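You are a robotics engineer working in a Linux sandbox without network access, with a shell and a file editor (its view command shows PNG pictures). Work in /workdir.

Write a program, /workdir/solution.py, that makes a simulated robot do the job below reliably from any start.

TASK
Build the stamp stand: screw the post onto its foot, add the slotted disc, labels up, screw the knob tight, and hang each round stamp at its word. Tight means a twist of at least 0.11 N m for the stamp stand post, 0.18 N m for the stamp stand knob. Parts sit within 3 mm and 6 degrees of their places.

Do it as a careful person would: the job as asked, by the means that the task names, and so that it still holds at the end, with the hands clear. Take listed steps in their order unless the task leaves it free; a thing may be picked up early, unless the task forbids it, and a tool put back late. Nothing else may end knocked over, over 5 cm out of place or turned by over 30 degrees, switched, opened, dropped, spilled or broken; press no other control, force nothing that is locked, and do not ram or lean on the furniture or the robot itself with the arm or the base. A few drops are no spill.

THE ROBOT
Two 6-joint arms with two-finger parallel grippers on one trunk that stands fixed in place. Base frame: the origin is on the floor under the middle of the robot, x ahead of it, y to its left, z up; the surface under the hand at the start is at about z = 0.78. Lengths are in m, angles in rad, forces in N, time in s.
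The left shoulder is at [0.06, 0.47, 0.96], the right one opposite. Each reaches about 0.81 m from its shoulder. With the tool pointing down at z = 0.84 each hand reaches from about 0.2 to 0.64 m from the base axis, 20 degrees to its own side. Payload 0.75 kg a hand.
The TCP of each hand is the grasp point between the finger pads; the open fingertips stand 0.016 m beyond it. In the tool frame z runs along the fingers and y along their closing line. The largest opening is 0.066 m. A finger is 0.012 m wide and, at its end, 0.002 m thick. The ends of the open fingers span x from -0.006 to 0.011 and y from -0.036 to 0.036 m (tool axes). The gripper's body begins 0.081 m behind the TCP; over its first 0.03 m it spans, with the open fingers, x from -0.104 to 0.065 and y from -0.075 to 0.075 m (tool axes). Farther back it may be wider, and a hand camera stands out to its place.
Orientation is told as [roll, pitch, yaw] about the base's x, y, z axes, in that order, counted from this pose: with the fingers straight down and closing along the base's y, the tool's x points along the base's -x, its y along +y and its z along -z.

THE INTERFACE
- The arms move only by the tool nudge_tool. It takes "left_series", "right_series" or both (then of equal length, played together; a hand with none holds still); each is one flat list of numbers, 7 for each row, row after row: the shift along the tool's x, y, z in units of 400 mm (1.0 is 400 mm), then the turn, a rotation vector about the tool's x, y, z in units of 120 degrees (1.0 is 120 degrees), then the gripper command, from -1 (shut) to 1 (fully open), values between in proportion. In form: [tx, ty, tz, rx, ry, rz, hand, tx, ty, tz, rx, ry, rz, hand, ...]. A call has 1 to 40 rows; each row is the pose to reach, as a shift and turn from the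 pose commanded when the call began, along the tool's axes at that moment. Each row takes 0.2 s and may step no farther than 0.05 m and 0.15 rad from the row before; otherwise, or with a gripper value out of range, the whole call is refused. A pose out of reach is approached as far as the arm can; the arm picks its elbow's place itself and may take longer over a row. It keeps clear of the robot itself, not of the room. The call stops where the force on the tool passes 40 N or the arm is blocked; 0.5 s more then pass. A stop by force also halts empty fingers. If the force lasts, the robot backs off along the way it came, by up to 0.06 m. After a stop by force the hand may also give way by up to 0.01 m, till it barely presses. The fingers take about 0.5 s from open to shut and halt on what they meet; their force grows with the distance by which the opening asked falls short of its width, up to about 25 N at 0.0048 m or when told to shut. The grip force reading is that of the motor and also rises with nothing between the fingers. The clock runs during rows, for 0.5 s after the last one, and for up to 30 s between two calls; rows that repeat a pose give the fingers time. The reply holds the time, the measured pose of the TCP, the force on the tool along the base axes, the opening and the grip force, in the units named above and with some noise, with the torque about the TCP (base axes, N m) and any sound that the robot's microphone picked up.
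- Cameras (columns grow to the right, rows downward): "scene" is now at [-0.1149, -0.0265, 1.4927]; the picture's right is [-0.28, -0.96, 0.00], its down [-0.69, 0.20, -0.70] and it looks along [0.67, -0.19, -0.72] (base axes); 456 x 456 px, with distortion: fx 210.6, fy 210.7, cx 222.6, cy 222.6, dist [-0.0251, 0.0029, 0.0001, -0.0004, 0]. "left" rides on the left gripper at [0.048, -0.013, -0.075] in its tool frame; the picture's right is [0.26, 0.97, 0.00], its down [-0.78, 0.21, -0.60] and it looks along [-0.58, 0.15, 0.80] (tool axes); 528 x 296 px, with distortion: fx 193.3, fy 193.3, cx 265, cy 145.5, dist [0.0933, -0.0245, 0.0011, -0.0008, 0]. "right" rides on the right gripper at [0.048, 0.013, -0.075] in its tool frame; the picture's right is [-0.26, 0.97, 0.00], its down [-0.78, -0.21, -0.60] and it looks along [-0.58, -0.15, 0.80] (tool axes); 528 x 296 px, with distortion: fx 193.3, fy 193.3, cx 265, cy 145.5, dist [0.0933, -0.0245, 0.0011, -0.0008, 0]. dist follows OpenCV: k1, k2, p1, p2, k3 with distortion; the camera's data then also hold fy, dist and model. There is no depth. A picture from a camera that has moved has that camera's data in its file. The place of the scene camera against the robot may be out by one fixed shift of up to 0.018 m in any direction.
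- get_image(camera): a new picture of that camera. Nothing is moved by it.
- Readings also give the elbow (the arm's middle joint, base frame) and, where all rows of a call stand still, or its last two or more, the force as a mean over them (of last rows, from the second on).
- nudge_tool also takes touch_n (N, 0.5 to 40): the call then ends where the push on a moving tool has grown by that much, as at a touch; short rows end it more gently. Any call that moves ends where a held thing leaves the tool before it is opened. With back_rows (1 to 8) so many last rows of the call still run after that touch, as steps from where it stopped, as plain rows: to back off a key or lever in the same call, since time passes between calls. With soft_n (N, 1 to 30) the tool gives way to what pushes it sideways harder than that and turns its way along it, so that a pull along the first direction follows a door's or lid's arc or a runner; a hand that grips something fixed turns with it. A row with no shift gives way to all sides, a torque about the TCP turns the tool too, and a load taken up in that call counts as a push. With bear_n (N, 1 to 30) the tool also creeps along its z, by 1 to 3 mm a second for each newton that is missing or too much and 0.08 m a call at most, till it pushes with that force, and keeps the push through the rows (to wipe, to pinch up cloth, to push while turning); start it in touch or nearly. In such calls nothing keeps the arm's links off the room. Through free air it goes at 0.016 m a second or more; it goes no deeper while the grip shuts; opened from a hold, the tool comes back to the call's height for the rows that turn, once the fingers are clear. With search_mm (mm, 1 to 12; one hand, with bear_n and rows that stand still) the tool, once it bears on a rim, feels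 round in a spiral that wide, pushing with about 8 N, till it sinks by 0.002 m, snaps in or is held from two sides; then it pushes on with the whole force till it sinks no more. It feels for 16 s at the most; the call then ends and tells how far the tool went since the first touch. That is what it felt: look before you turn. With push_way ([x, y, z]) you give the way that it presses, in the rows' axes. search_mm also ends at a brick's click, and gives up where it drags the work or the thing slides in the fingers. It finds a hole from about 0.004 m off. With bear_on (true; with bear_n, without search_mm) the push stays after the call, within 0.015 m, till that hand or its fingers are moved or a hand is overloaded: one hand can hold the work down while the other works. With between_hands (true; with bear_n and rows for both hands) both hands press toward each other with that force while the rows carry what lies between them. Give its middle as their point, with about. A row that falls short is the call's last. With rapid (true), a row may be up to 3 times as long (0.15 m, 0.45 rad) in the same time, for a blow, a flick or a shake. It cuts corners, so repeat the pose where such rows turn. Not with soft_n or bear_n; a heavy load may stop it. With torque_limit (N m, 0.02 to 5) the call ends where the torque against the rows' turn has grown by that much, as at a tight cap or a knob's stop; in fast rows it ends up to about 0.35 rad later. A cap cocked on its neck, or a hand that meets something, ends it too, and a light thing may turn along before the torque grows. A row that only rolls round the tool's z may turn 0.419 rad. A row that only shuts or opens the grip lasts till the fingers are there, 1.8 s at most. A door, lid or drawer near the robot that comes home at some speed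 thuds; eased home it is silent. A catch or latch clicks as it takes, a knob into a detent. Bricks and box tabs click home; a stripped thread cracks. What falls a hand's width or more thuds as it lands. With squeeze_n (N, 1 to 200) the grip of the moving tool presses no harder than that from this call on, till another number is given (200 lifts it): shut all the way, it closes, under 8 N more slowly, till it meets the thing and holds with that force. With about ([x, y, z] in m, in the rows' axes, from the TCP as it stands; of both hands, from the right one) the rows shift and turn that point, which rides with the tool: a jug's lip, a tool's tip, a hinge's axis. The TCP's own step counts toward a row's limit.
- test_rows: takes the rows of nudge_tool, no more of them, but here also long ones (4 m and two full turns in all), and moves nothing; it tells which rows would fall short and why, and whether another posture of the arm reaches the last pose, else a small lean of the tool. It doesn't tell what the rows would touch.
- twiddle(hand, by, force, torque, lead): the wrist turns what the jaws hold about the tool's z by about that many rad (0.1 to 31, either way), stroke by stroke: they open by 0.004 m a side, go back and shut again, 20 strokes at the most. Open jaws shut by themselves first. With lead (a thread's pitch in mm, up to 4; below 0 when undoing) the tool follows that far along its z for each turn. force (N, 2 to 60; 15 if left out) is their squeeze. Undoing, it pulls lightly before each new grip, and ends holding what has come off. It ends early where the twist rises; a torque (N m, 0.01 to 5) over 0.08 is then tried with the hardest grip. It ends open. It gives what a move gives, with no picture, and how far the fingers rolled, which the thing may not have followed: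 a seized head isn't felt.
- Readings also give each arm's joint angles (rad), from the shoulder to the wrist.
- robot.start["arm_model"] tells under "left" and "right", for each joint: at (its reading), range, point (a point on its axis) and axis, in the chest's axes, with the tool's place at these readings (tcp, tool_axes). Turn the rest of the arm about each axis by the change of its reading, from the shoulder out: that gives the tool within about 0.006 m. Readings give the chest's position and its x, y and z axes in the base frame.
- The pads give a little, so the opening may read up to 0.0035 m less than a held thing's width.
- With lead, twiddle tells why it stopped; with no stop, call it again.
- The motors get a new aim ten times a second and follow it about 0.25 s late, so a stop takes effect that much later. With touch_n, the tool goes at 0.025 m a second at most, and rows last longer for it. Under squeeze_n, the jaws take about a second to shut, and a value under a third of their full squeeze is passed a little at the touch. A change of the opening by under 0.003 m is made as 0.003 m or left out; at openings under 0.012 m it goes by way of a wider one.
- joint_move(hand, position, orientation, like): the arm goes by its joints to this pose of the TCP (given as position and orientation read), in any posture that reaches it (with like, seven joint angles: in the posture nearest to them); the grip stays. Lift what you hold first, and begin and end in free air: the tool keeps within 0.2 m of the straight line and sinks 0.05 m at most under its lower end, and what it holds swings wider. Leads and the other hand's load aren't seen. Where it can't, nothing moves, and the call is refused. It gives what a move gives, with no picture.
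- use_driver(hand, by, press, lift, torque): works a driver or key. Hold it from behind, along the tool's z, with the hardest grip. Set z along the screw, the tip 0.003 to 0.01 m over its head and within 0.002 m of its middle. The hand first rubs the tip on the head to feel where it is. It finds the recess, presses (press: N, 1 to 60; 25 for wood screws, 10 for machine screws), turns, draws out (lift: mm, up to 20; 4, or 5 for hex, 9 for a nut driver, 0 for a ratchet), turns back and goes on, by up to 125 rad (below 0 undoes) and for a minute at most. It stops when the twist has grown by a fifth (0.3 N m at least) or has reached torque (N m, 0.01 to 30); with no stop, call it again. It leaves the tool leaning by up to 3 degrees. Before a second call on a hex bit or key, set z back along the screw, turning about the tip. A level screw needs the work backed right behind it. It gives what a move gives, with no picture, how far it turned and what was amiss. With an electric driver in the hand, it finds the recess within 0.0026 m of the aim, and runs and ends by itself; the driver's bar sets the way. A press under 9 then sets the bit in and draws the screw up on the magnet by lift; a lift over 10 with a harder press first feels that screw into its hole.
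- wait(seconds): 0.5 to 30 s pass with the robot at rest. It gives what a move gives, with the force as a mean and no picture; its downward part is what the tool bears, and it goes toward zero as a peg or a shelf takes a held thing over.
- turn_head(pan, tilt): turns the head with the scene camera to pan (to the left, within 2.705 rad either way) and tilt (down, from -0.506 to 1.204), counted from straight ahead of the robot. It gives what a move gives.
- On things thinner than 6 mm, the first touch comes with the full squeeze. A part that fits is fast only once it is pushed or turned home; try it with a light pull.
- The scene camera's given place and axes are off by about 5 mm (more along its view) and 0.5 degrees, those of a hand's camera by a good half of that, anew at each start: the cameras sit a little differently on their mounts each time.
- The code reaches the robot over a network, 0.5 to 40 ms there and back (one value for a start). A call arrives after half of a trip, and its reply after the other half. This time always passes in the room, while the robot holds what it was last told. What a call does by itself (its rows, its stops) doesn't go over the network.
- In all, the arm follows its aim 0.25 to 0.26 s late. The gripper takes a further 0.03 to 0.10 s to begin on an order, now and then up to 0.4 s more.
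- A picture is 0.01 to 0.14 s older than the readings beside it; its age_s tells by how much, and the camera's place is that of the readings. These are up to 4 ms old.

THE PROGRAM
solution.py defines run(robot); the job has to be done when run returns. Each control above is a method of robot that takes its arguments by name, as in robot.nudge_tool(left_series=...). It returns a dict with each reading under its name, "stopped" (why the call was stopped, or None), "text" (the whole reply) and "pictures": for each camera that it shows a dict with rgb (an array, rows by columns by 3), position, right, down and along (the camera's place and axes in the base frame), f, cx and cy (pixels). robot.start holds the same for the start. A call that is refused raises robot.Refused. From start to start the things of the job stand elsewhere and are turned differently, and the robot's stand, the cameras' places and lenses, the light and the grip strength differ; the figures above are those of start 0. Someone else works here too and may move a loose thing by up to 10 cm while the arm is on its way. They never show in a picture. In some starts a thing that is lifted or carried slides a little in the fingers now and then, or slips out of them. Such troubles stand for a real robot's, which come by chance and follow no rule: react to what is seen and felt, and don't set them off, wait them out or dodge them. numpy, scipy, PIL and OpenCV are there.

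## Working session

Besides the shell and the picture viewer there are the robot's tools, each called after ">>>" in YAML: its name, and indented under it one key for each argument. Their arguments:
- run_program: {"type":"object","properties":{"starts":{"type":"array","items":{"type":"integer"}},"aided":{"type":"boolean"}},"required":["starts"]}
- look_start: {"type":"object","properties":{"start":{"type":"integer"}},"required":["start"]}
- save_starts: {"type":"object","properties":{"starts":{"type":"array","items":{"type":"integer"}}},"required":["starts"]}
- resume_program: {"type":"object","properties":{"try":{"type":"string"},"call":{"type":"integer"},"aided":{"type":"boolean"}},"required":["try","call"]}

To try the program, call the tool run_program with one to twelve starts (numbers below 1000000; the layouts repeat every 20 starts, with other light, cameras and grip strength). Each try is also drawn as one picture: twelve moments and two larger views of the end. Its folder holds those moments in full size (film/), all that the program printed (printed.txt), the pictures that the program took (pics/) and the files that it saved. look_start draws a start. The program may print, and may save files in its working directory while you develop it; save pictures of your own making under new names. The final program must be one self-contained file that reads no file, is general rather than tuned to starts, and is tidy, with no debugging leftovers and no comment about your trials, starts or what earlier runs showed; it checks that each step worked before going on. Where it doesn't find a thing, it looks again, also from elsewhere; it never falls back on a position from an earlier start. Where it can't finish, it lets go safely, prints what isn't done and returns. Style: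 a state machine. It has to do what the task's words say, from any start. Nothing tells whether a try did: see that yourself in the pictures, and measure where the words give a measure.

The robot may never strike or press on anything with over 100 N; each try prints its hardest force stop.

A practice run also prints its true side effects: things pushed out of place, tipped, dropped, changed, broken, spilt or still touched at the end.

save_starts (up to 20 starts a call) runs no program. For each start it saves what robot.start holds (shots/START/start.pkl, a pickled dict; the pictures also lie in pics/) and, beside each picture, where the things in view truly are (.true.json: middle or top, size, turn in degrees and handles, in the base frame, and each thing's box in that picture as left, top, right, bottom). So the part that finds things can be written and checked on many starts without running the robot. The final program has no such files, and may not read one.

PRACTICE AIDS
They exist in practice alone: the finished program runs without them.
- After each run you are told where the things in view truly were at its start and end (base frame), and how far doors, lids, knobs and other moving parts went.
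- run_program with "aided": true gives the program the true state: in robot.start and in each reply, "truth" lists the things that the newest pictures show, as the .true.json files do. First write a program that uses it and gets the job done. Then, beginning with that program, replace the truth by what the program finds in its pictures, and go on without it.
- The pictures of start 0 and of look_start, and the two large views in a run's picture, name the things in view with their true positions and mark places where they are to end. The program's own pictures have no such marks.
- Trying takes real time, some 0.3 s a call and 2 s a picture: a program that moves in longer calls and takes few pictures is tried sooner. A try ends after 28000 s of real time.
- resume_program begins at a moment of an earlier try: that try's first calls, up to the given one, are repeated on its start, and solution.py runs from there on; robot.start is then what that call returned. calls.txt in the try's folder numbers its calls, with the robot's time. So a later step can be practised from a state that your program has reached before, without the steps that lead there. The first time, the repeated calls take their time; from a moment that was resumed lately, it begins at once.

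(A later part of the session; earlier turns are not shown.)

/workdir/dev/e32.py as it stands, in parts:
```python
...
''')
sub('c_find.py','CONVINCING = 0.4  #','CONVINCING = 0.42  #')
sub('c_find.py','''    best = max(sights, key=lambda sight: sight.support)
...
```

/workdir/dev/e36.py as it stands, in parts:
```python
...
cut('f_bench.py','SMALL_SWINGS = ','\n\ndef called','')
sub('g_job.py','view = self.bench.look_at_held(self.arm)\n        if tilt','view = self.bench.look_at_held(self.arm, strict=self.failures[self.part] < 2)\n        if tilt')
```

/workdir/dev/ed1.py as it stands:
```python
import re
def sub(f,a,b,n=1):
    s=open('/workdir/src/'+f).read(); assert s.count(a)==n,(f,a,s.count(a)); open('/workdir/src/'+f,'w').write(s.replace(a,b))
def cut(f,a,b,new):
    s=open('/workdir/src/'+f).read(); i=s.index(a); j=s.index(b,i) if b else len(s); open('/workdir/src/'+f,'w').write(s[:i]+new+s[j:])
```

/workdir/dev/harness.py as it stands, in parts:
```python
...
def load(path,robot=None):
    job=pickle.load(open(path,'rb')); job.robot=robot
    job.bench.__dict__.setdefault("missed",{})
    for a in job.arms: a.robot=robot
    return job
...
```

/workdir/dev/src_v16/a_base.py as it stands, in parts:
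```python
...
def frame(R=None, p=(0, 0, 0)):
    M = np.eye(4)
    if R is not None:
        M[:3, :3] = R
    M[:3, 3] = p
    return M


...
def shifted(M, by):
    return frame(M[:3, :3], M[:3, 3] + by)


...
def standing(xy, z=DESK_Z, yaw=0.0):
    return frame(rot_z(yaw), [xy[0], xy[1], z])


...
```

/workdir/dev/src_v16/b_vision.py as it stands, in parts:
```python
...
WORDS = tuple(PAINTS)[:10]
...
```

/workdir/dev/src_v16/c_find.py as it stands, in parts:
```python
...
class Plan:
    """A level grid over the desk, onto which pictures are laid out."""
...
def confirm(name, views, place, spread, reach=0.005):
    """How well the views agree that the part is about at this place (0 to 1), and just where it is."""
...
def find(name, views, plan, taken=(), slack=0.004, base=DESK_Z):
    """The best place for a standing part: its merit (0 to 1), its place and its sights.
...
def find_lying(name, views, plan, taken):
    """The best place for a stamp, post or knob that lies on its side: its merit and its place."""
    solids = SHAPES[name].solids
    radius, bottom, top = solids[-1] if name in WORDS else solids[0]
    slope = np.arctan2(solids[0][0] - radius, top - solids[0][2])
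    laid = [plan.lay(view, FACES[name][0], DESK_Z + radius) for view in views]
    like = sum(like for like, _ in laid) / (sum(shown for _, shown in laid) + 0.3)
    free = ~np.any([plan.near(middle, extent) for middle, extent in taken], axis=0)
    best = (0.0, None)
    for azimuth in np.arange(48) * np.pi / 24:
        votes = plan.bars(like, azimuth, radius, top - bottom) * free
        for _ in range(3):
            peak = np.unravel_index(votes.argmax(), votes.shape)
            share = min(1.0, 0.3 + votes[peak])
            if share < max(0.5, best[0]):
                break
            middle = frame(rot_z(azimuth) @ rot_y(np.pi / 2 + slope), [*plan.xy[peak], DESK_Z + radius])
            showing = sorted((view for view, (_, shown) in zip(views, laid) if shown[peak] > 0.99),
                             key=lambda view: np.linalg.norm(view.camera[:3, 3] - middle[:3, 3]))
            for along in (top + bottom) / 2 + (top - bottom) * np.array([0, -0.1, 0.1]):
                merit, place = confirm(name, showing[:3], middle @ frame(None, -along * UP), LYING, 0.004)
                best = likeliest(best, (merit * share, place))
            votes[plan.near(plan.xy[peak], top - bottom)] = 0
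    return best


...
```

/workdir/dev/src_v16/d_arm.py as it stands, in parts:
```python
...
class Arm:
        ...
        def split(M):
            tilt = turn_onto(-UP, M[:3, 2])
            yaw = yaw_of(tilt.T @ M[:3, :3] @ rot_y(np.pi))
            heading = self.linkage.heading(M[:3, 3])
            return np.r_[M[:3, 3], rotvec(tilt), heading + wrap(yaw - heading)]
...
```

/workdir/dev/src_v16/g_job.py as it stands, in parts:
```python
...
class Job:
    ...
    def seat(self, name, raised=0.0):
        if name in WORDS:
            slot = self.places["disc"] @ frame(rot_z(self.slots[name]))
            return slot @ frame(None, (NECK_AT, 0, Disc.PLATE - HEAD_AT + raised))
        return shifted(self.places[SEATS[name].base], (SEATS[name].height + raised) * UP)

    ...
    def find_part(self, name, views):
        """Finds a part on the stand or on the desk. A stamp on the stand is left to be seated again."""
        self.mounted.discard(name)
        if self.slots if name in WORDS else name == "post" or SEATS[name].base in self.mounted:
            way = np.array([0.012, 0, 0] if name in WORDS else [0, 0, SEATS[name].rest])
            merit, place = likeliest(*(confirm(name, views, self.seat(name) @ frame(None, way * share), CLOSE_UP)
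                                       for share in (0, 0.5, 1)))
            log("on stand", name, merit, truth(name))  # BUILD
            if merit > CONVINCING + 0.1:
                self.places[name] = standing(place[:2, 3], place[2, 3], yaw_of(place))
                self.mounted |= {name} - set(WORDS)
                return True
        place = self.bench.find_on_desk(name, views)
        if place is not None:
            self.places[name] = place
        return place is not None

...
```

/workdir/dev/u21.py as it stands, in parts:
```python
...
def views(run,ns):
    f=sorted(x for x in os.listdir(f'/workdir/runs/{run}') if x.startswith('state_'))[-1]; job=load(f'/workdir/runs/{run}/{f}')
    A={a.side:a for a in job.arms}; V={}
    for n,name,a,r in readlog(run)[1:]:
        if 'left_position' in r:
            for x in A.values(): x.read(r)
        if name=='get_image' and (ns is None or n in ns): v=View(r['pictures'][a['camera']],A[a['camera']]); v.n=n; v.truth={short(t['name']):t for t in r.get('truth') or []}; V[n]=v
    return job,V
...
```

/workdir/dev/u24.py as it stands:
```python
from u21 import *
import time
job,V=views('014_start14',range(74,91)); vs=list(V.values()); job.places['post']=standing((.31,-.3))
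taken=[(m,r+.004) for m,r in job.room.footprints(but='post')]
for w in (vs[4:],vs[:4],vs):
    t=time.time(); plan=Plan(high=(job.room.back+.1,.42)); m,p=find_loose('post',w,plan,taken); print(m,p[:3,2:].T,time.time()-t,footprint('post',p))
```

View /workdir/v/a.png

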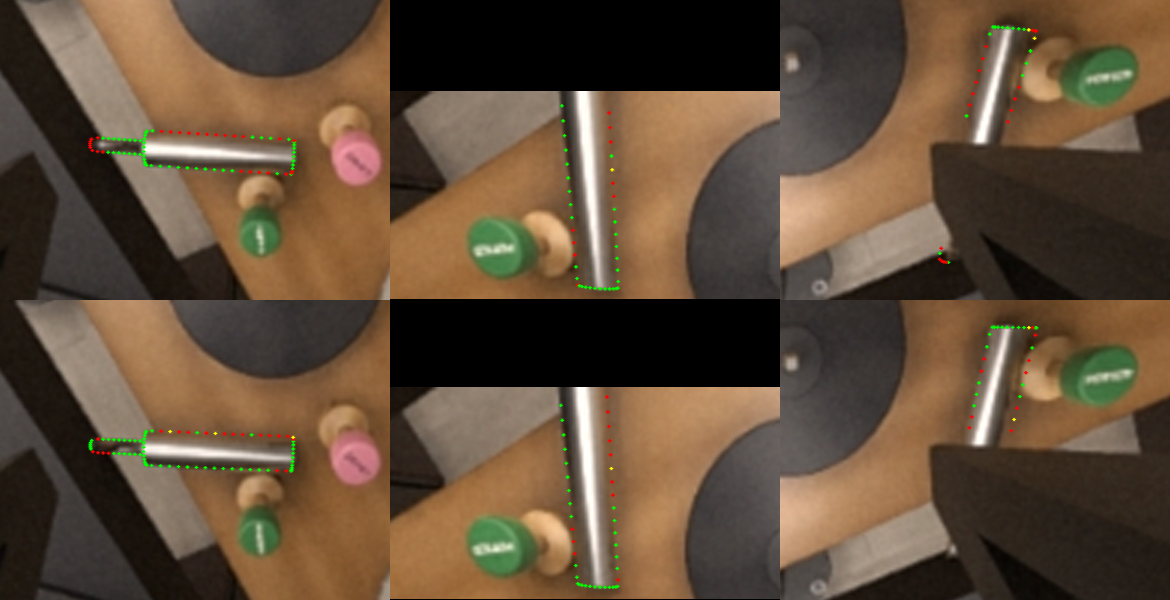

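```bash
cd /workdir/dev; python3 - <<'E'
from ed1 import *
sub('c_find.py','''            share = min(1.0, 0.3 + votes[peak])
            if share < max(0.5, best[0]):''','''            share = min(1.0, 0.5 + votes[peak])
            if share < max(0.7, best[0]):''')
E
python3 u24.py; cat > m15.py <<'E'
"the on-stand test, true and false"
from u21 import *
job,V=views('014_start14',range(74,91)); vs=list(V.values()); foot=standing((.3055,-.3015)); m,foot,_=find('foot',vs,Plan()); print(m)
for w in(vs[:4],vs[4:]): print('no post',[round(float(confirm('post',w,shifted(foot,(.0225+r)*UP),CLOSE_UP)[0]),2) for r in(0,.0024,.0048)])
for run in('015_start43','015_start47','015_start50','015_start52','015_start40'):
    F=sorted(x for x in os.listdir(f'/workdir/runs/{run}') if x.startswith('state_'))
    for tag in('READ_LABELS','CHECK'):
        f=[x for x in F if tag in x][0]; n=int(f.split('_')[1]); job,V=views(run,range(n,n+9)); vs=list(V.values())
        j=load(f'/workdir/runs/{run}/{[x for x in F if "CHECK" in x][0]}')
        print(run,tag,[max(round(float(confirm(w,vs,j.seat(w)@frame(None,(r,0,0)),CLOSE_UP)[0]),2) for r in(0,.006,.012)) for w in WORDS if w in j.slots],'knob',round(float(confirm('knob',vs,j.seat('knob'),CLOSE_UP)[0]),2),'disc',round(float(confirm('disc',vs,j.places['disc'],CLOSE_UP)[0]),2))
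job,V=views('015_start43',range(186,219)); vs=[v for v in V.values() if not v.held and v.n>201][:4]; j=load('/workdir/runs/015_start43/state_0218_PLACE_DISC.pkl')
print('post there',confirm('post',vs,j.seat('post'),CLOSE_UP)[0],'no disc',confirm('disc',vs,j.seat('disc'),CLOSE_UP)[0],'no knob',confirm('knob',vs,shifted(j.seat('disc'),.02*UP),CLOSE_UP)[0])
E
python3 m15.py
```

```text
0.55584866 [[-0.87  0.49  0.  ]
 [ 0.27 -0.4   0.79]] 5.975093841552734 (array([ 0.22, -0.37]), np.float64(0.06789983215851259))
0.4882703 [[-0.92  0.38  0.  ]
 [ 0.28 -0.39  0.79]] 5.5784595012664795 (array([ 0.22, -0.37]), np.float64(0.06789994869800539))
0.49351263 [[-0.03  1.   -0.  ]
 [ 0.5  -0.16  0.79]] 7.712176322937012 (array([ 0.5, -0.1]), np.float64(0.06789990811933573))
0.90827125
no post [0.48, 0.48, 0.48]
no post [0.43, 0.47, 0.43]
015_start43 READ_LABELS [0.29, 0.28, 0.32, 0.27, 0.31, 0.31, 0.25, 0.32, 0.31, 0.25] knob 0.89 disc 0.82
015_start43 CHECK [0.84, 0.81, 0.74, 0.82, 0.71, 0.84, 0.78, 0.67, 0.67, 0.8] knob 0.88 disc 0.55
015_start47 READ_LABELS [0.33, 0.25, 0.25, 0.26, 0.25, 0.25, 0.25, 0.25, 0.3, 0.27] knob 0.88 disc 0.83
015_start47 CHECK [0.81, 0.72, 0.79, 0.81, 0.63, 0.79, 0.81, 0.57, 0.64, 0.74] knob 0.89 disc 0.56
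015_start50 READ_LABELS [0.23, 0.28, 0.27, 0.26, 0.25, 0.27, 0.29, 0.25, 0.19, 0.23] knob 0.93 disc 0.85
015_start50 CHECK [0.82, 0.66, 0.53, 0.68, 0.82, 0.81, 0.85, 0.75, 0.59, 0.83] knob 0.93 disc 0.61
015_start52 READ_LABELS [0.24, 0.21, 0.26, 0.28, 0.24, 0.3, 0.26, 0.28, 0.32, 0.24] knob 0.94 disc 0.91
015_start52 CHECK [0.81, 0.61, 0.8, 0.87, 0.83, 0.84, 0.76, 0.72, 0.57, 0.85] knob 0.93 disc 0.63
015_start40 READ_LABELS [0.27, 0.31, 0.27, 0.29, 0.26, 0.31, 0.23, 0.29, 0.22, 0.29] knob 0.93 disc 0.73
015_start40 CHECK [0.8, 0.2, 0.76, 0.66, 0.79, 0.71, 0.64, 0.62, 0.68, 0.82] knob 0.93 disc 0.48
post there 0.81581503 no disc 0.11010425 no knob 0.25514796
```

```bash
cd /workdir/dev; python3 - <<'E'
from ed1 import *
sub('g_job.py','if merit > CONVINCING + 0.1:','if merit > (CONVINCING if name in WORDS else CERTAIN):')
E
python3 replay2.py PLACE_POST,PLACE_KNOB,PLACE_DISC,SCREW_POST 015_start52 && grep -vE 'locate' re_015_start52.txt | cut -c1-170 | head -40; rm -rf src_v16; cp -r ../src src_v16
```

```text
PLACE_POST: the post does not lie in the fingers as it was gripped
PLACE_DISC: the disc does not lie in the fingers as it was gripped
PLACE_KNOB: the knob does not lie in the fingers as it was gripped
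[46 0] == PLACE_POST
[46 0] take post 0 0
[51 134] grip post [-0.05  0.18 -0.05 -0.22 -2.43 -3.43] post [358, -19, 838] y-91 t0
[55 142] held post sup 0.84/0.87 n 57 d [ 0.5 -0.   0.2 -4.3  1.6  0.1] at [ 364.6 -199.4  826.7]
[57 146] glide 0 [-0.08 -0.37 -0.32]
[57 146] over post post [366, -201, 874] y-107 t0; foot [366, -201, 797] y107 t0
[60 148] held post sup 0.86/0.90 n 58 d [-0.8 -0.   0.1  1.1 10.7  0. ] at [ 364.2 -200.1  807.6]
[60 148] short 0.6499 [ 0.12 -0.16 -1.89] [-5.5, -4.6, 3.1] post [366, -201, 865] y-107 t0; foot [366, -201, 797] y107 t0
[64 151] held post sup 0.43/0.45 n 76 d [ 0.7 -0.2  0.2 -0.5 -8.9 -0.1] at [ 364.3 -200.1  849.5]
[64 151] TROUBLE the post does not lie in the fingers as it was gripped
[64 151] == SCREW_POST
[72 171] stroke 0.41 False 2.691 0.09 [2.3, 1.2, 2.3] post [366, -201, 864] y-54 t0; foot [366, -201, 797] y107 t0; disc [363, -493, 790] y-138 t0
[82 187] stroke 0.41 False 2.688 0 [-0.6, -1.1, 0.7] post [366, -201, 863] y-2 t0; foot [366, -201, 797] y108 t0; disc [363, -493, 790] y-138 t0
[91 201] stroke 0.41 False 2.69 0.07 [0.5, 0.2, 1.6] post [366, -201, 862] y50 t0; foot [366, -201, 797] y108 t0; disc [363, -493, 790] y-138 t0
[100 222] stroke 0.2 False 2.688 0.05 [1.8, 1.3, 4.9] post [366, -201, 861] y101 t0; foot [366, -201, 797] y108 t0; disc [363, -493, 790] y-138 t0
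[108 237] stroke 0.2 True 1.075 -0.19 [-3.4, -3.1, -1.0] post [366, -201, 860] y-118 t0; foot [366, -201, 797] y108 t0; disc [363, -493, 790] y-138 t0
[119 250] tighten 0.19 post [366, -201, 860] y-121 t0; foot [366, -201, 797] y108 t0; disc [363, -493, 790] y-138 t0
[122 253] tighten 0.21 post [366, -201, 860] y-123 t0; foot [366, -201, 797] y108 t0; disc [363, -493, 790] y-138 t0
[126 257] gap 0.05248 post [366, -201, 860] y-123 t0; foot [366, -201, 797] y108 t0; disc [363, -493, 790] y-138 t0
[126 257] == PLACE_DISC
[128 264] take disc 0 0
[138 283] grip disc [  22.82  294.19 -107.      0.14   -6.91 -804.84] disc [367, -200, 897] y-92 t0
[139 283] held disc sup 0.00/0.00 n 0 d [-0.  0. -0.  0.  0.  0.] at [ 219.  -329.2  778.7]
[139 283] TROUBLE the disc does not lie in the fingers as it was gripped
[143 283] == PLACE_KNOB
[143 283] take knob inf None
[143 283] shift knob left [0.38 0.  ] 0
[150 305] grip knob [-0.44  0.52  0.02  0.38 -1.21 -2.72] knob [430, 193, 789] y-11 t0
[154 314] held knob sup 0.53/0.96 n 28 d [-0.   0.2  0.2 -2.5 -9.4  0. ] at [374.2   3.2 818.7]
[165 336] grip knob [ 0.03  0.18 -0.95 -1.88 -2.98 -1.12] knob [377, 4, 789] y-15 t0
[169 345] held knob sup 0.82/0.96 n 27 d [-0.   0.2  0.   0.7 -7.2 -0. ] at [ 364.4 -199.9  928.6]
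[174 353] glide 1 [-0.32 -0.18  0.13]
[174 353] over knob knob [366, -201, 930] y60 t1; disc [367, -200, 897] y-92 t0
[177 355] held knob sup 0.73/0.87 n 28 d [-0.3 -0.1  0.4 -0.5 -7.2  0. ] at [ 364.5 -200.2  914.9]
[177 355] short 1.034 [-0.45 -0.51  1.05] [-5.1, -3.4, 6.7] knob [367, -201, 924] y60 t0; disc [367, -200, 897] y-92 t0
[181 358] held knob sup 0.28/0.53 n 49 d [   1.2    1.4   -0.4   -8.4 -109.6   -1.1] at [ 364.9 -198.3  955.5]
[181 358] TROUBLE the knob does not lie in the fingers as it was gripped
```

>>> run_program:
  starts: [14,61,64,68,73,76,77,78,79]
  aided: true

```text
start 14: the program ran to its end; ended at 770 s after 469 calls; force stops 0; side effects: none; picture: runs/016_start14/film.png
truly, at the start (base frame, m): stamp stand foot middle [0.312, -0.305, 0.797], turned 1.0 degrees; slotted disc middle [0.361, -0.564, 0.79], turned -38.0 degrees; void stamp middle [0.365, -0.18, 0.814], turned -69.0 degrees; rush stamp middle [0.437, -0.301, 0.814], turned -121.0 degrees; due stamp middle [0.4, -0.05, 0.814], turned -85.0 degrees; posted stamp middle [0.258, -0.404, 0.814], turned -108.0 degrees; sent stamp middle [0.449, -0.105, 0.814], turned -68.0 degrees; copy stamp middle [0.437, -0.367, 0.814], turned -93.0 degrees; audit stamp middle [0.259, -0.031, 0.814], turned -173.0 degrees; draft stamp middle [0.312, -0.397, 0.814], turned -68.0 degrees; final stamp middle [0.264, -0.13, 0.814], turned -42.0 degrees; credit stamp middle [0.336, -0.076, 0.814], turned -112.0 degrees; stamp stand post middle [0.467, 0.041, 0.838], turned -61.0 degrees; stamp stand knob middle [0.301, 0.028, 0.789], turned 73.0 degrees; postal scale tare key middle [0.502, 0.405, 0.81], slid to -0.0 (shut 0.0, open 0.002); postal scale middle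 [0.58, 0.46, 0.799], turned -90.0 degrees
truly, at the end (base frame, m): stamp stand foot middle [0.311, -0.305, 0.797], turned 1.0 degrees; slotted disc middle [0.311, -0.306, 0.897], turned 5.0 degrees; void stamp middle [0.316, -0.372, 0.876], turned 132.0 degrees; rush stamp middle [0.355, -0.357, 0.876], turned 41.0 degrees; due stamp middle [0.376, -0.32, 0.876], turned -80.0 degrees; posted stamp middle [0.372, -0.28, 0.876], turned -140.0 degrees; sent stamp middle [0.345, -0.249, 0.876], turned 2.0 degrees; copy stamp middle [0.305, -0.24, 0.876], turned 55.0 degrees; audit stamp middle [0.268, -0.255, 0.876], turned -177.0 degrees; draft stamp middle [0.247, -0.29, 0.876], turned -10.0 degrees; final stamp middle [0.25, -0.332, 0.876], turned 145.0 degrees; credit stamp middle [0.278, -0.363, 0.876], turned 144.0 degrees; stamp stand knob middle [0.311, -0.305, 0.916], turned 87.0 degrees; postal scale tare key middle [0.502, 0.405, 0.81], slid to -0.0 (shut 0.0, open 0.002); rubber stamp middle [0.54, -0.44, 0.817], turned -90.0 degrees; rubber stamp middle [0.54, -0.36, 0.817], turned -94.0 degrees
truly, parts that move: postal scale tare key slides from 0 (shut) to 2 (open) mm: -0 at the start, -0 to -0 on the way, -0 at the end; seal embosser lever turns from 0 (shut) to 50 (open) degrees: -0 at the start, -0 to -0 on the way, -0 at the end; badge slot punch lever turns from 0 (shut) to 50 (open) degrees: -0 at the start, -0 to -0 on the way, -0 at the end
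The stamp stand is built.

start 61: the program ran to its end; ended at 907 s after 564 calls; force stops 0; side effects: none; picture: runs/016_start61/film.png
truly, at the start (base frame, m): stamp stand foot middle [0.395, -0.201, 0.797], turned -86.0 degrees; slotted disc middle [0.359, -0.538, 0.79], turned 153.0 degrees; void stamp middle [0.255, -0.18, 0.814], turned -66.0 degrees; rush stamp middle [0.4, -0.319, 0.814], turned -72.0 degrees; due stamp middle [0.324, -0.021, 0.814], turned -86.0 degrees; posted stamp middle [0.288, -0.328, 0.814], turned -71.0 degrees; sent stamp middle [0.388, -0.096, 0.814], turned -142.0 degrees; copy stamp middle [0.441, -0.381, 0.814], turned 21.0 degrees; audit stamp middle [0.275, -0.038, 0.814], turned 96.0 degrees; draft stamp middle [0.277, -0.235, 0.814], turned -151.0 degrees; final stamp middle [0.332, -0.096, 0.814], turned -150.0 degrees; credit stamp middle [0.263, 0.022, 0.814], turned 52.0 degrees; stamp stand post middle [0.363, 0.108, 0.838], turned -92.0 degrees; stamp stand knob middle [0.305, 0.105, 0.789], turned -85.0 degrees; seal embosser lever middle [0.609, -0.04, 0.899], turned to -0.0 degrees (shut 0.0, open 50.0); rubber stamp middle [0.54, -0.39, 0.817], turned -90.0 degrees
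truly, at the end (base frame, m): stamp stand foot middle [0.38, -0.213, 0.797], turned -90.0 degrees; slotted disc middle [0.379, -0.214, 0.897], turned -165.0 degrees; void stamp middle [0.363, -0.149, 0.876], turned -16.0 degrees; rush stamp middle [0.328, -0.171, 0.876], turned -47.0 degrees; due stamp middle [0.313, -0.21, 0.876], turned -40.0 degrees; posted stamp middle [0.324, -0.25, 0.876], turned 72.0 degrees; sent stamp middle [0.356, -0.276, 0.876], turned 22.0 degrees; copy stamp middle [0.398, -0.278, 0.876], turned -113.0 degrees; audit stamp middle [0.431, -0.255, 0.876], turned 63.0 degrees; draft stamp middle [0.446, -0.216, 0.876], turned -165.0 degrees; final stamp middle [0.435, -0.176, 0.876], turned -31.0 degrees; credit stamp middle [0.403, -0.152, 0.876], turned -17.0 degrees; stamp stand knob middle [0.38, -0.213, 0.916], turned -14.0 degrees; postal scale tare key middle [0.502, 0.455, 0.81], slid to -0.0 (shut 0.0, open 0.002); blunt pencil middle [0.522, -0.553, 0.784], turned -92.0 degrees; rubber stamp middle [0.54, -0.39, 0.817], turned -90.0 degrees
truly, parts that move: seal embosser lever turns from 0 (shut) to 50 (open) degrees: -0 at the start, -0 to -0 on the way, -0 at the end; badge slot punch lever turns from 0 (shut) to 50 (open) degrees: -0 at the start, -0 to -0 on the way, -0 at the end; postal scale tare key slides from 0 (shut) to 2 (open) mm: -0 at the start, -0 to -0 on the way, -0 at the end
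PLACE_POST: the post has swung in the fingers
The stamp stand is built.

start 64: the program ran to its end; ended at 879 s after 554 calls; force stops 0; side effects: none; picture: runs/016_start64/film.png
truly, at the start (base frame, m): stamp stand foot middle [0.437, -0.196, 0.797], turned -46.0 degrees; slotted disc middle [0.463, -0.513, 0.79], turned -167.0 degrees; void stamp middle [0.351, -0.047, 0.814], turned -110.0 degrees; rush stamp middle [0.462, -0.372, 0.814], turned -171.0 degrees; due stamp middle [0.551, 0.026, 0.814], turned -80.0 degrees; posted stamp middle [0.38, -0.33, 0.814], turned -89.0 degrees; sent stamp middle [0.492, -0.034, 0.814], turned -115.0 degrees; copy stamp middle [0.529, -0.345, 0.814], turned 78.0 degrees; audit stamp middle [0.37, 0.054, 0.814], turned -81.0 degrees; draft stamp middle [0.428, -0.326, 0.814], turned -89.0 degrees; final stamp middle [0.425, -0.032, 0.814], turned 94.0 degrees; credit stamp middle [0.427, 0.019, 0.814], turned -96.0 degrees; stamp stand post middle [0.518, 0.078, 0.838], turned -98.0 degrees; stamp stand knob middle [0.459, 0.101, 0.789], turned -104.0 degrees; rubber stamp middle [0.64, -0.26, 0.817], turned -94.0 degrees; rubber stamp middle [0.64, -0.34, 0.817], turned -90.0 degrees
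truly, at the end (base frame, m): stamp stand foot middle [0.437, -0.197, 0.797], turned -46.0 degrees; slotted disc middle [0.437, -0.197, 0.897], turned -123.0 degrees; void stamp middle [0.381, -0.161, 0.876], turned -31.0 degrees; rush stamp middle [0.371, -0.199, 0.876], turned -83.0 degrees; due stamp middle [0.386, -0.239, 0.876], turned 162.0 degrees; posted stamp middle [0.419, -0.261, 0.876], turned 143.0 degrees; sent stamp middle [0.461, -0.258, 0.876], turned -178.0 degrees; copy stamp middle [0.493, -0.232, 0.876], turned 17.0 degrees; audit stamp middle [0.503, -0.193, 0.876], turned -79.0 degrees; draft stamp middle [0.489, -0.154, 0.876], turned -149.0 degrees; final stamp middle [0.453, -0.132, 0.876], turned 175.0 degrees; credit stamp middle [0.414, -0.134, 0.876], turned -105.0 degrees; stamp stand post middle [0.437, -0.197, 0.86], turned -162.0 degrees; stamp stand knob middle [0.437, -0.197, 0.916], turned -157.0 degrees; keypad safe four key middle [-0.075, -0.712, 1.021], slid to -0.0 (shut 0.0, open 0.002); keypad safe seven key middle [-0.075, -0.712, 0.995], slid to -0.0 (shut 0.0, open 0.002)
truly, parts that move: keypad safe four key slides from 0 (shut) to 2 (open) mm: -0 at the start, -0 to -0 on the way, -0 at the end; keypad safe seven key slides from 0 (shut) to 2 (open) mm: -0 at the start, -0 to -0 on the way, -0 at the end; seal embosser lever turns from 0 (shut) to 50 (open) degrees: -0 at the start, -0 to -0 on the way, -0 at the end; badge slot punch lever turns from 0 (shut) to 50 (open) degrees: -0 at the start, -0 to -0 on the way, -0 at the end; postal scale tare key slides from 0 (shut) to 2 (open) mm: -0 at the start, -0 to -0 on the way, -0 at the end
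The stamp stand is built.

start 68: the program ran to its end; ended at 803 s after 507 calls; force stops 0; side effects: none; picture: runs/016_start68/film.png
truly, at the start (base frame, m): stamp stand foot middle [0.331, -0.18, 0.797], turned -95.0 degrees; slotted disc middle [0.371, -0.47, 0.79], turned -34.0 degrees; void stamp middle [0.313, -0.072, 0.814], turned 72.0 degrees; rush stamp middle [0.454, -0.211, 0.814], turned -110.0 degrees; due stamp middle [0.376, -0.009, 0.814], turned -89.0 degrees; posted stamp middle [0.283, -0.317, 0.814], turned -87.0 degrees; sent stamp middle [0.413, -0.076, 0.814], turned 66.0 degrees; copy stamp middle [0.452, -0.312, 0.814], turned -25.0 degrees; audit stamp middle [0.269, 0.044, 0.814], turned -148.0 degrees; draft stamp middle [0.343, -0.29, 0.814], turned -89.0 degrees; final stamp middle [0.261, -0.038, 0.814], turned 78.0 degrees; credit stamp middle [0.412, 0.047, 0.814], turned 11.0 degrees; stamp stand post middle [0.458, -0.018, 0.838], turned -112.0 degrees; stamp stand knob middle [0.327, 0.136, 0.789], turned -167.0 degrees; seal embosser lever middle [0.609, 0.01, 0.899], turned to -0.0 degrees (shut 0.0, open 50.0); rubber stamp middle [0.54, -0.34, 0.817], turned -90.0 degrees
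truly, at the end (base frame, m): stamp stand foot middle [0.331, -0.18, 0.797], turned -95.0 degrees; slotted disc middle [0.331, -0.18, 0.897], turned 7.0 degrees; void stamp middle [0.341, -0.247, 0.876], turned 84.0 degrees; rush stamp middle [0.378, -0.228, 0.876], turned 104.0 degrees; due stamp middle [0.396, -0.193, 0.876], turned -76.0 degrees; posted stamp middle [0.392, -0.153, 0.876], turned -136.0 degrees; sent stamp middle [0.364, -0.123, 0.876], turned 67.0 degrees; copy stamp middle [0.322, -0.115, 0.876], turned 30.0 degrees; audit stamp middle [0.286, -0.132, 0.876], turned -154.0 degrees; draft stamp middle [0.266, -0.168, 0.876], turned -21.0 degrees; final stamp middle [0.271, -0.208, 0.876], turned -86.0 degrees; credit stamp middle [0.3, -0.239, 0.876], turned -92.0 degrees; stamp stand knob middle [0.331, -0.18, 0.916], turned 50.0 degrees; postal scale tare key middle [0.502, 0.505, 0.81], slid to -0.0 (shut 0.0, open 0.002); blunt pencil middle [0.522, -0.503, 0.784], turned -92.0 degrees; blunt pencil middle [0.546, -0.503, 0.784], turned -91.0 degrees
truly, parts that move: seal embosser lever turns from 0 (shut) to 50 (open) degrees: -0 at the start, -0 to -0 on the way, -0 at the end; badge slot punch lever turns from 0 (shut) to 50 (open) degrees: -0 at the start, -0 to -0 on the way, -0 at the end; postal scale tare key slides from 0 (shut) to 2 (open) mm: -0 at the start, -0 to -0 on the way, -0 at the end
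The stamp stand is built.

start 73: the program ran to its end; ended at 798 s after 539 calls; force stops 0; side effects: none; picture: runs/016_start73/film.png
truly, at the start (base frame, m): stamp stand foot middle [0.455, -0.229, 0.797], turned -147.0 degrees; slotted disc middle [0.403, -0.575, 0.79], turned 60.0 degrees; void stamp middle [0.345, -0.086, 0.814], turned -104.0 degrees; rush stamp middle [0.441, -0.375, 0.814], turned -98.0 degrees; due stamp middle [0.436, -0.104, 0.814], turned -115.0 degrees; posted stamp middle [0.319, -0.355, 0.814], turned -79.0 degrees; sent stamp middle [0.48, -0.017, 0.814], turned 176.0 degrees; copy stamp middle [0.51, -0.388, 0.814], turned -86.0 degrees; audit stamp middle [0.313, -0.03, 0.814], turned -125.0 degrees; draft stamp middle [0.386, -0.37, 0.814], turned -84.0 degrees; final stamp middle [0.309, -0.164, 0.814], turned 35.0 degrees; credit stamp middle [0.415, -0.042, 0.814], turned 132.0 degrees; stamp stand post middle [0.393, 0.074, 0.838], turned -90.0 degrees; stamp stand knob middle [0.384, 0.125, 0.789], turned 47.0 degrees; seal embosser lever middle [0.659, -0.04, 0.899], turned to -0.0 degrees (shut 0.0, open 50.0); rubber stamp middle [0.59, -0.31, 0.817], turned -94.0 degrees
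truly, at the end (base frame, m): stamp stand foot middle [0.455, -0.229, 0.797], turned -148.0 degrees; slotted disc middle [0.456, -0.229, 0.897], turned 93.0 degrees; void stamp middle [0.522, -0.226, 0.876], turned 170.0 degrees; rush stamp middle [0.509, -0.187, 0.876], turned -124.0 degrees; due stamp middle [0.473, -0.165, 0.876], turned -122.0 degrees; posted stamp middle [0.432, -0.167, 0.876], turned 41.0 degrees; sent stamp middle [0.401, -0.192, 0.876], turned -147.0 degrees; copy stamp middle [0.388, -0.232, 0.876], turned -1.0 degrees; audit stamp middle [0.403, -0.27, 0.876], turned -37.0 degrees; draft stamp middle [0.439, -0.293, 0.876], turned 165.0 degrees; final stamp middle [0.48, -0.292, 0.876], turned -48.0 degrees; credit stamp middle [0.512, -0.265, 0.876], turned 120.0 degrees; stamp stand post middle [0.455, -0.229, 0.86], turned -133.0 degrees; stamp stand knob middle [0.455, -0.229, 0.916], turned 3.0 degrees; postal scale tare key middle [0.552, 0.455, 0.81], slid to -0.0 (shut 0.0, open 0.002); blunt pencil middle [0.572, -0.553, 0.784], turned -92.0 degrees
truly, parts that move: seal embosser lever turns from 0 (shut) to 50 (open) degrees: -0 at the start, -0 to -0 on the way, -0 at the end; badge slot punch lever turns from 0 (shut) to 50 (open) degrees: -0 at the start, -0 to -0 on the way, -0 at the end; postal scale tare key slides from 0 (shut) to 2 (open) mm: -0 at the start, -0 to -0 on the way, -0 at the end
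The stamp stand is built.

start 76: the program ran to its end; ended at 849 s after 528 calls; force stops 0; side effects: none; picture: runs/016_start76/film.png
truly, at the start (base frame, m): stamp stand foot middle [0.458, -0.152, 0.797], turned 163.0 degrees; slotted disc middle [0.449, -0.476, 0.79], turned -88.0 degrees; void stamp middle [0.314, -0.146, 0.814], turned -125.0 degrees; rush stamp middle [0.433, -0.318, 0.814], turned -102.0 degrees; due stamp middle [0.454, 0.096, 0.814], turned -138.0 degrees; posted stamp middle [0.318, -0.318, 0.814], turned -93.0 degrees; sent stamp middle [0.488, -0.024, 0.814], turned -118.0 degrees; copy stamp middle [0.519, -0.265, 0.814], turned -85.0 degrees; audit stamp middle [0.302, -0.034, 0.814], turned -65.0 degrees; draft stamp middle [0.336, -0.221, 0.814], turned 53.0 degrees; final stamp middle [0.405, -0.035, 0.814], turned 158.0 degrees; credit stamp middle [0.385, 0.023, 0.814], turned 155.0 degrees; stamp stand post middle [0.443, 0.146, 0.838], turned -77.0 degrees; stamp stand knob middle [0.301, 0.132, 0.789], turned -113.0 degrees; seal embosser lever middle [0.659, 0.01, 0.899], turned to -0.0 degrees (shut 0.0, open 50.0); seal embosser middle [0.645, 0.01, 0.824], turned -90.0 degrees
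truly, at the end (base frame, m): stamp stand foot middle [0.458, -0.152, 0.797], turned 163.0 degrees; slotted disc middle [0.458, -0.152, 0.897], turned -42.0 degrees; void stamp middle [0.414, -0.202, 0.876], turned 87.0 degrees; rush stamp middle [0.451, -0.219, 0.876], turned -179.0 degrees; due stamp middle [0.491, -0.21, 0.876], turned 169.0 degrees; posted stamp middle [0.519, -0.179, 0.876], turned -75.0 degrees; sent stamp middle [0.523, -0.138, 0.876], turned -88.0 degrees; copy stamp middle [0.503, -0.103, 0.876], turned -112.0 degrees; audit stamp middle [0.466, -0.086, 0.876], turned -111.0 degrees; draft stamp middle [0.426, -0.094, 0.876], turned 104.0 degrees; final stamp middle [0.398, -0.124, 0.876], turned -162.0 degrees; credit stamp middle [0.393, -0.165, 0.876], turned -142.0 degrees; stamp stand post middle [0.458, -0.152, 0.86], turned -132.0 degrees; stamp stand knob middle [0.458, -0.152, 0.916], turned -138.0 degrees; postal scale tare key middle [0.552, 0.505, 0.81], slid to -0.0 (shut 0.0, open 0.002); blunt pencil middle [0.572, -0.503, 0.784], turned -92.0 degrees
truly, parts that move: seal embosser lever turns from 0 (shut) to 50 (open) degrees: -0 at the start, -0 to -0 on the way, -0 at the end; badge slot punch lever turns from 0 (shut) to 50 (open) degrees: -0 at the start, -0 to -0 on the way, -0 at the end; postal scale tare key slides from 0 (shut) to 2 (open) mm: -0 at the start, -0 to -0 on the way, -0 at the end
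The stamp stand is built.

start 77: the program ran to its end; ended at 846 s after 534 calls; force stops 0; side effects: none; picture: runs/016_start77/film.png
truly, at the start (base frame, m): stamp stand foot middle [0.361, -0.182, 0.797], turned -164.0 degrees; slotted disc middle [0.34, -0.482, 0.79], turned -13.0 degrees; void stamp middle [0.377, -0.062, 0.814], turned 89.0 degrees; rush stamp middle [0.409, -0.328, 0.814], turned -92.0 degrees; due stamp middle [0.354, 0.067, 0.814], turned 111.0 degrees; posted stamp middle [0.242, -0.32, 0.814], turned 87.0 degrees; sent stamp middle [0.452, -0.036, 0.814], turned 80.0 degrees; copy stamp middle [0.458, -0.305, 0.814], turned -62.0 degrees; audit stamp middle [0.244, 0.015, 0.814], turned -9.0 degrees; draft stamp middle [0.33, -0.339, 0.814], turned -70.0 degrees; final stamp middle [0.292, -0.036, 0.814], turned 176.0 degrees; credit stamp middle [0.417, 0.048, 0.814], turned 175.0 degrees; stamp stand post middle [0.44, 0.131, 0.838], turned -59.0 degrees; stamp stand knob middle [0.367, 0.124, 0.789], turned 55.0 degrees; seal embosser lever middle [0.609, 0.01, 0.899], turned to -0.0 degrees (shut 0.0, open 50.0); rubber stamp middle [0.54, -0.26, 0.817], turned -94.0 degrees
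truly, at the end (base frame, m): stamp stand foot middle [0.36, -0.182, 0.797], turned -164.0 degrees; slotted disc middle [0.36, -0.182, 0.897], turned 32.0 degrees; void stamp middle [0.395, -0.24, 0.876], turned -32.0 degrees; rush stamp middle [0.422, -0.209, 0.876], turned -138.0 degrees; due stamp middle [0.424, -0.166, 0.876], turned 134.0 degrees; posted stamp middle [0.403, -0.132, 0.876], turned 63.0 degrees; sent stamp middle [0.365, -0.116, 0.876], turned 128.0 degrees; copy stamp middle [0.325, -0.126, 0.876], turned -32.0 degrees; audit stamp middle [0.298, -0.158, 0.876], turned 6.0 degrees; draft stamp middle [0.296, -0.199, 0.876], turned 58.0 degrees; final stamp middle [0.317, -0.233, 0.876], turned 10.0 degrees; credit stamp middle [0.356, -0.251, 0.876], turned 98.0 degrees; stamp stand post middle [0.36, -0.182, 0.86], turned -102.0 degrees; stamp stand knob middle [0.36, -0.182, 0.916], turned -171.0 degrees; blunt pencil middle [0.522, -0.503, 0.784], turned -92.0 degrees; postal scale tare key middle [0.502, 0.505, 0.81], slid to -0.0 (shut 0.0, open 0.002)
truly, parts that move: seal embosser lever turns from 0 (shut) to 50 (open) degrees: -0 at the start, -0 to -0 on the way, -0 at the end; badge slot punch lever turns from 0 (shut) to 50 (open) degrees: -0 at the start, -0 to -0 on the way, -0 at the end; postal scale tare key slides from 0 (shut) to 2 (open) mm: -0 at the start, -0 to -0 on the way, -0 at the end
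The stamp stand is built.

start 78: the program ran to its end; ended at 835 s after 533 calls; force stops 0; side effects: none; picture: runs/016_start78/film.png
truly, at the start (base frame, m): stamp stand foot middle [0.422, -0.186, 0.797], turned 83.0 degrees; slotted disc middle [0.386, -0.501, 0.79], turned 87.0 degrees; void stamp middle [0.301, -0.126, 0.814], turned 120.0 degrees; rush stamp middle [0.454, -0.303, 0.814], turned 15.0 degrees; due stamp middle [0.368, -0.083, 0.814], turned -135.0 degrees; posted stamp middle [0.332, -0.357, 0.814], turned -155.0 degrees; sent stamp middle [0.48, -0.062, 0.814], turned -58.0 degrees; copy stamp middle [0.448, -0.36, 0.814], turned -95.0 degrees; audit stamp middle [0.328, 0.108, 0.814], turned -100.0 degrees; draft stamp middle [0.349, -0.294, 0.814], turned -57.0 degrees; final stamp middle [0.329, 0.017, 0.814], turned 160.0 degrees; credit stamp middle [0.412, 0.031, 0.814], turned -95.0 degrees; stamp stand post middle [0.444, 0.092, 0.838], turned -129.0 degrees; stamp stand knob middle [0.402, 0.145, 0.789], turned -33.0 degrees; rubber stamp middle [0.59, -0.26, 0.817], turned -94.0 degrees; rubber stamp middle [0.59, -0.34, 0.817], turned -90.0 degrees
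truly, at the end (base frame, m): stamp stand foot middle [0.422, -0.187, 0.797], turned 83.0 degrees; slotted disc middle [0.422, -0.186, 0.897], turned 131.0 degrees; void stamp middle [0.473, -0.143, 0.876], turned 105.0 degrees; rush stamp middle [0.436, -0.121, 0.876], turned 126.0 degrees; due stamp middle [0.397, -0.125, 0.876], turned -139.0 degrees; posted stamp middle [0.363, -0.152, 0.876], turned 9.0 degrees; sent stamp middle [0.356, -0.192, 0.876], turned -104.0 degrees; copy stamp middle [0.372, -0.23, 0.876], turned 137.0 degrees; audit stamp middle [0.409, -0.251, 0.876], turned 167.0 degrees; draft stamp middle [0.448, -0.247, 0.876], turned -14.0 degrees; final stamp middle [0.48, -0.22, 0.876], turned 144.0 degrees; credit stamp middle [0.489, -0.182, 0.876], turned 168.0 degrees; stamp stand post middle [0.422, -0.187, 0.86], turned -146.0 degrees; stamp stand knob middle [0.422, -0.187, 0.916], turned 50.0 degrees; blunt pencil middle [0.572, -0.503, 0.784], turned -92.0 degrees; postal scale tare key middle [0.552, 0.505, 0.81], slid to -0.0 (shut 0.0, open 0.002)
truly, parts that move: seal embosser lever turns from 0 (shut) to 50 (open) degrees: -0 at the start, -0 to -0 on the way, -0 at the end; badge slot punch lever turns from 0 (shut) to 50 (open) degrees: -0 at the start, -0 to -0 on the way, -0 at the end; top bench drawer near the corner slides from 0 (shut) to 390 (open) mm: 0 at the start, 0 to 0 on the way, 0 at the end; postal scale tare key slides from 0 (shut) to 2 (open) mm: -0 at the start, -0 to -0 on the way, -0 at the end
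The stamp stand is built.

start 79: the program ran to its end; ended at 866 s after 541 calls; force stops 0; side effects: none; picture: runs/016_start79/film.png
truly, at the start (base frame, m): stamp stand foot middle [0.317, -0.126, 0.797], turned -97.0 degrees; slotted disc middle [0.357, -0.459, 0.79], turned -41.0 degrees; void stamp middle [0.411, -0.115, 0.814], turned -97.0 degrees; rush stamp middle [0.47, -0.254, 0.814], turned -93.0 degrees; due stamp middle [0.414, 0.043, 0.814], turned 12.0 degrees; posted stamp middle [0.268, -0.264, 0.814], turned -122.0 degrees; sent stamp middle [0.468, -0.084, 0.814], turned 175.0 degrees; copy stamp middle [0.412, -0.266, 0.814], turned -112.0 degrees; audit stamp middle [0.272, 0.106, 0.814], turned 92.0 degrees; draft stamp middle [0.335, -0.242, 0.814], turned -88.0 degrees; final stamp middle [0.26, 0.015, 0.814], turned -72.0 degrees; credit stamp middle [0.329, -0.001, 0.814], turned -60.0 degrees; stamp stand post middle [0.463, 0.019, 0.838], turned -91.0 degrees; stamp stand knob middle [0.408, 0.125, 0.789], turned 89.0 degrees; seal embosser lever middle [0.609, 0.01, 0.899], turned to -0.0 degrees (shut 0.0, open 50.0); rubber stamp middle [0.54, -0.34, 0.817], turned -90.0 degrees
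truly, at the end (base frame, m): stamp stand foot middle [0.317, -0.126, 0.797], turned -96.0 degrees; slotted disc middle [0.317, -0.126, 0.897], turned 10.0 degrees; void stamp middle [0.329, -0.191, 0.876], turned 99.0 degrees; rush stamp middle [0.364, -0.173, 0.876], turned -151.0 degrees; due stamp middle [0.385, -0.134, 0.876], turned 48.0 degrees; posted stamp middle [0.377, -0.095, 0.876], turned -135.0 degrees; sent stamp middle [0.346, -0.065, 0.876], turned -144.0 degrees; copy stamp middle [0.305, -0.059, 0.876], turned -8.0 degrees; audit stamp middle [0.269, -0.08, 0.876], turned 84.0 degrees; draft stamp middle [0.252, -0.115, 0.876], turned 159.0 degrees; final stamp middle [0.258, -0.155, 0.876], turned -6.0 degrees; credit stamp middle [0.287, -0.185, 0.876], turned 126.0 degrees; stamp stand knob middle [0.317, -0.126, 0.916], turned 173.0 degrees; blunt pencil middle [0.522, -0.503, 0.784], turned -92.0 degrees; postal scale tare key middle [0.502, 0.505, 0.81], slid to -0.0 (shut 0.0, open 0.002); blunt pencil middle [0.546, -0.503, 0.784], turned -91.0 degrees
truly, parts that move: seal embosser lever turns from 0 (shut) to 50 (open) degrees: -0 at the start, -0 to -0 on the way, -0 at the end; postal scale tare key slides from 0 (shut) to 2 (open) mm: -0 at the start, -0 to -0 on the way, -0 at the end; badge slot punch lever turns from 0 (shut) to 50 (open) degrees: -0 at the start, -0 to -0 on the way, -0 at the end
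The stamp stand is built.
```

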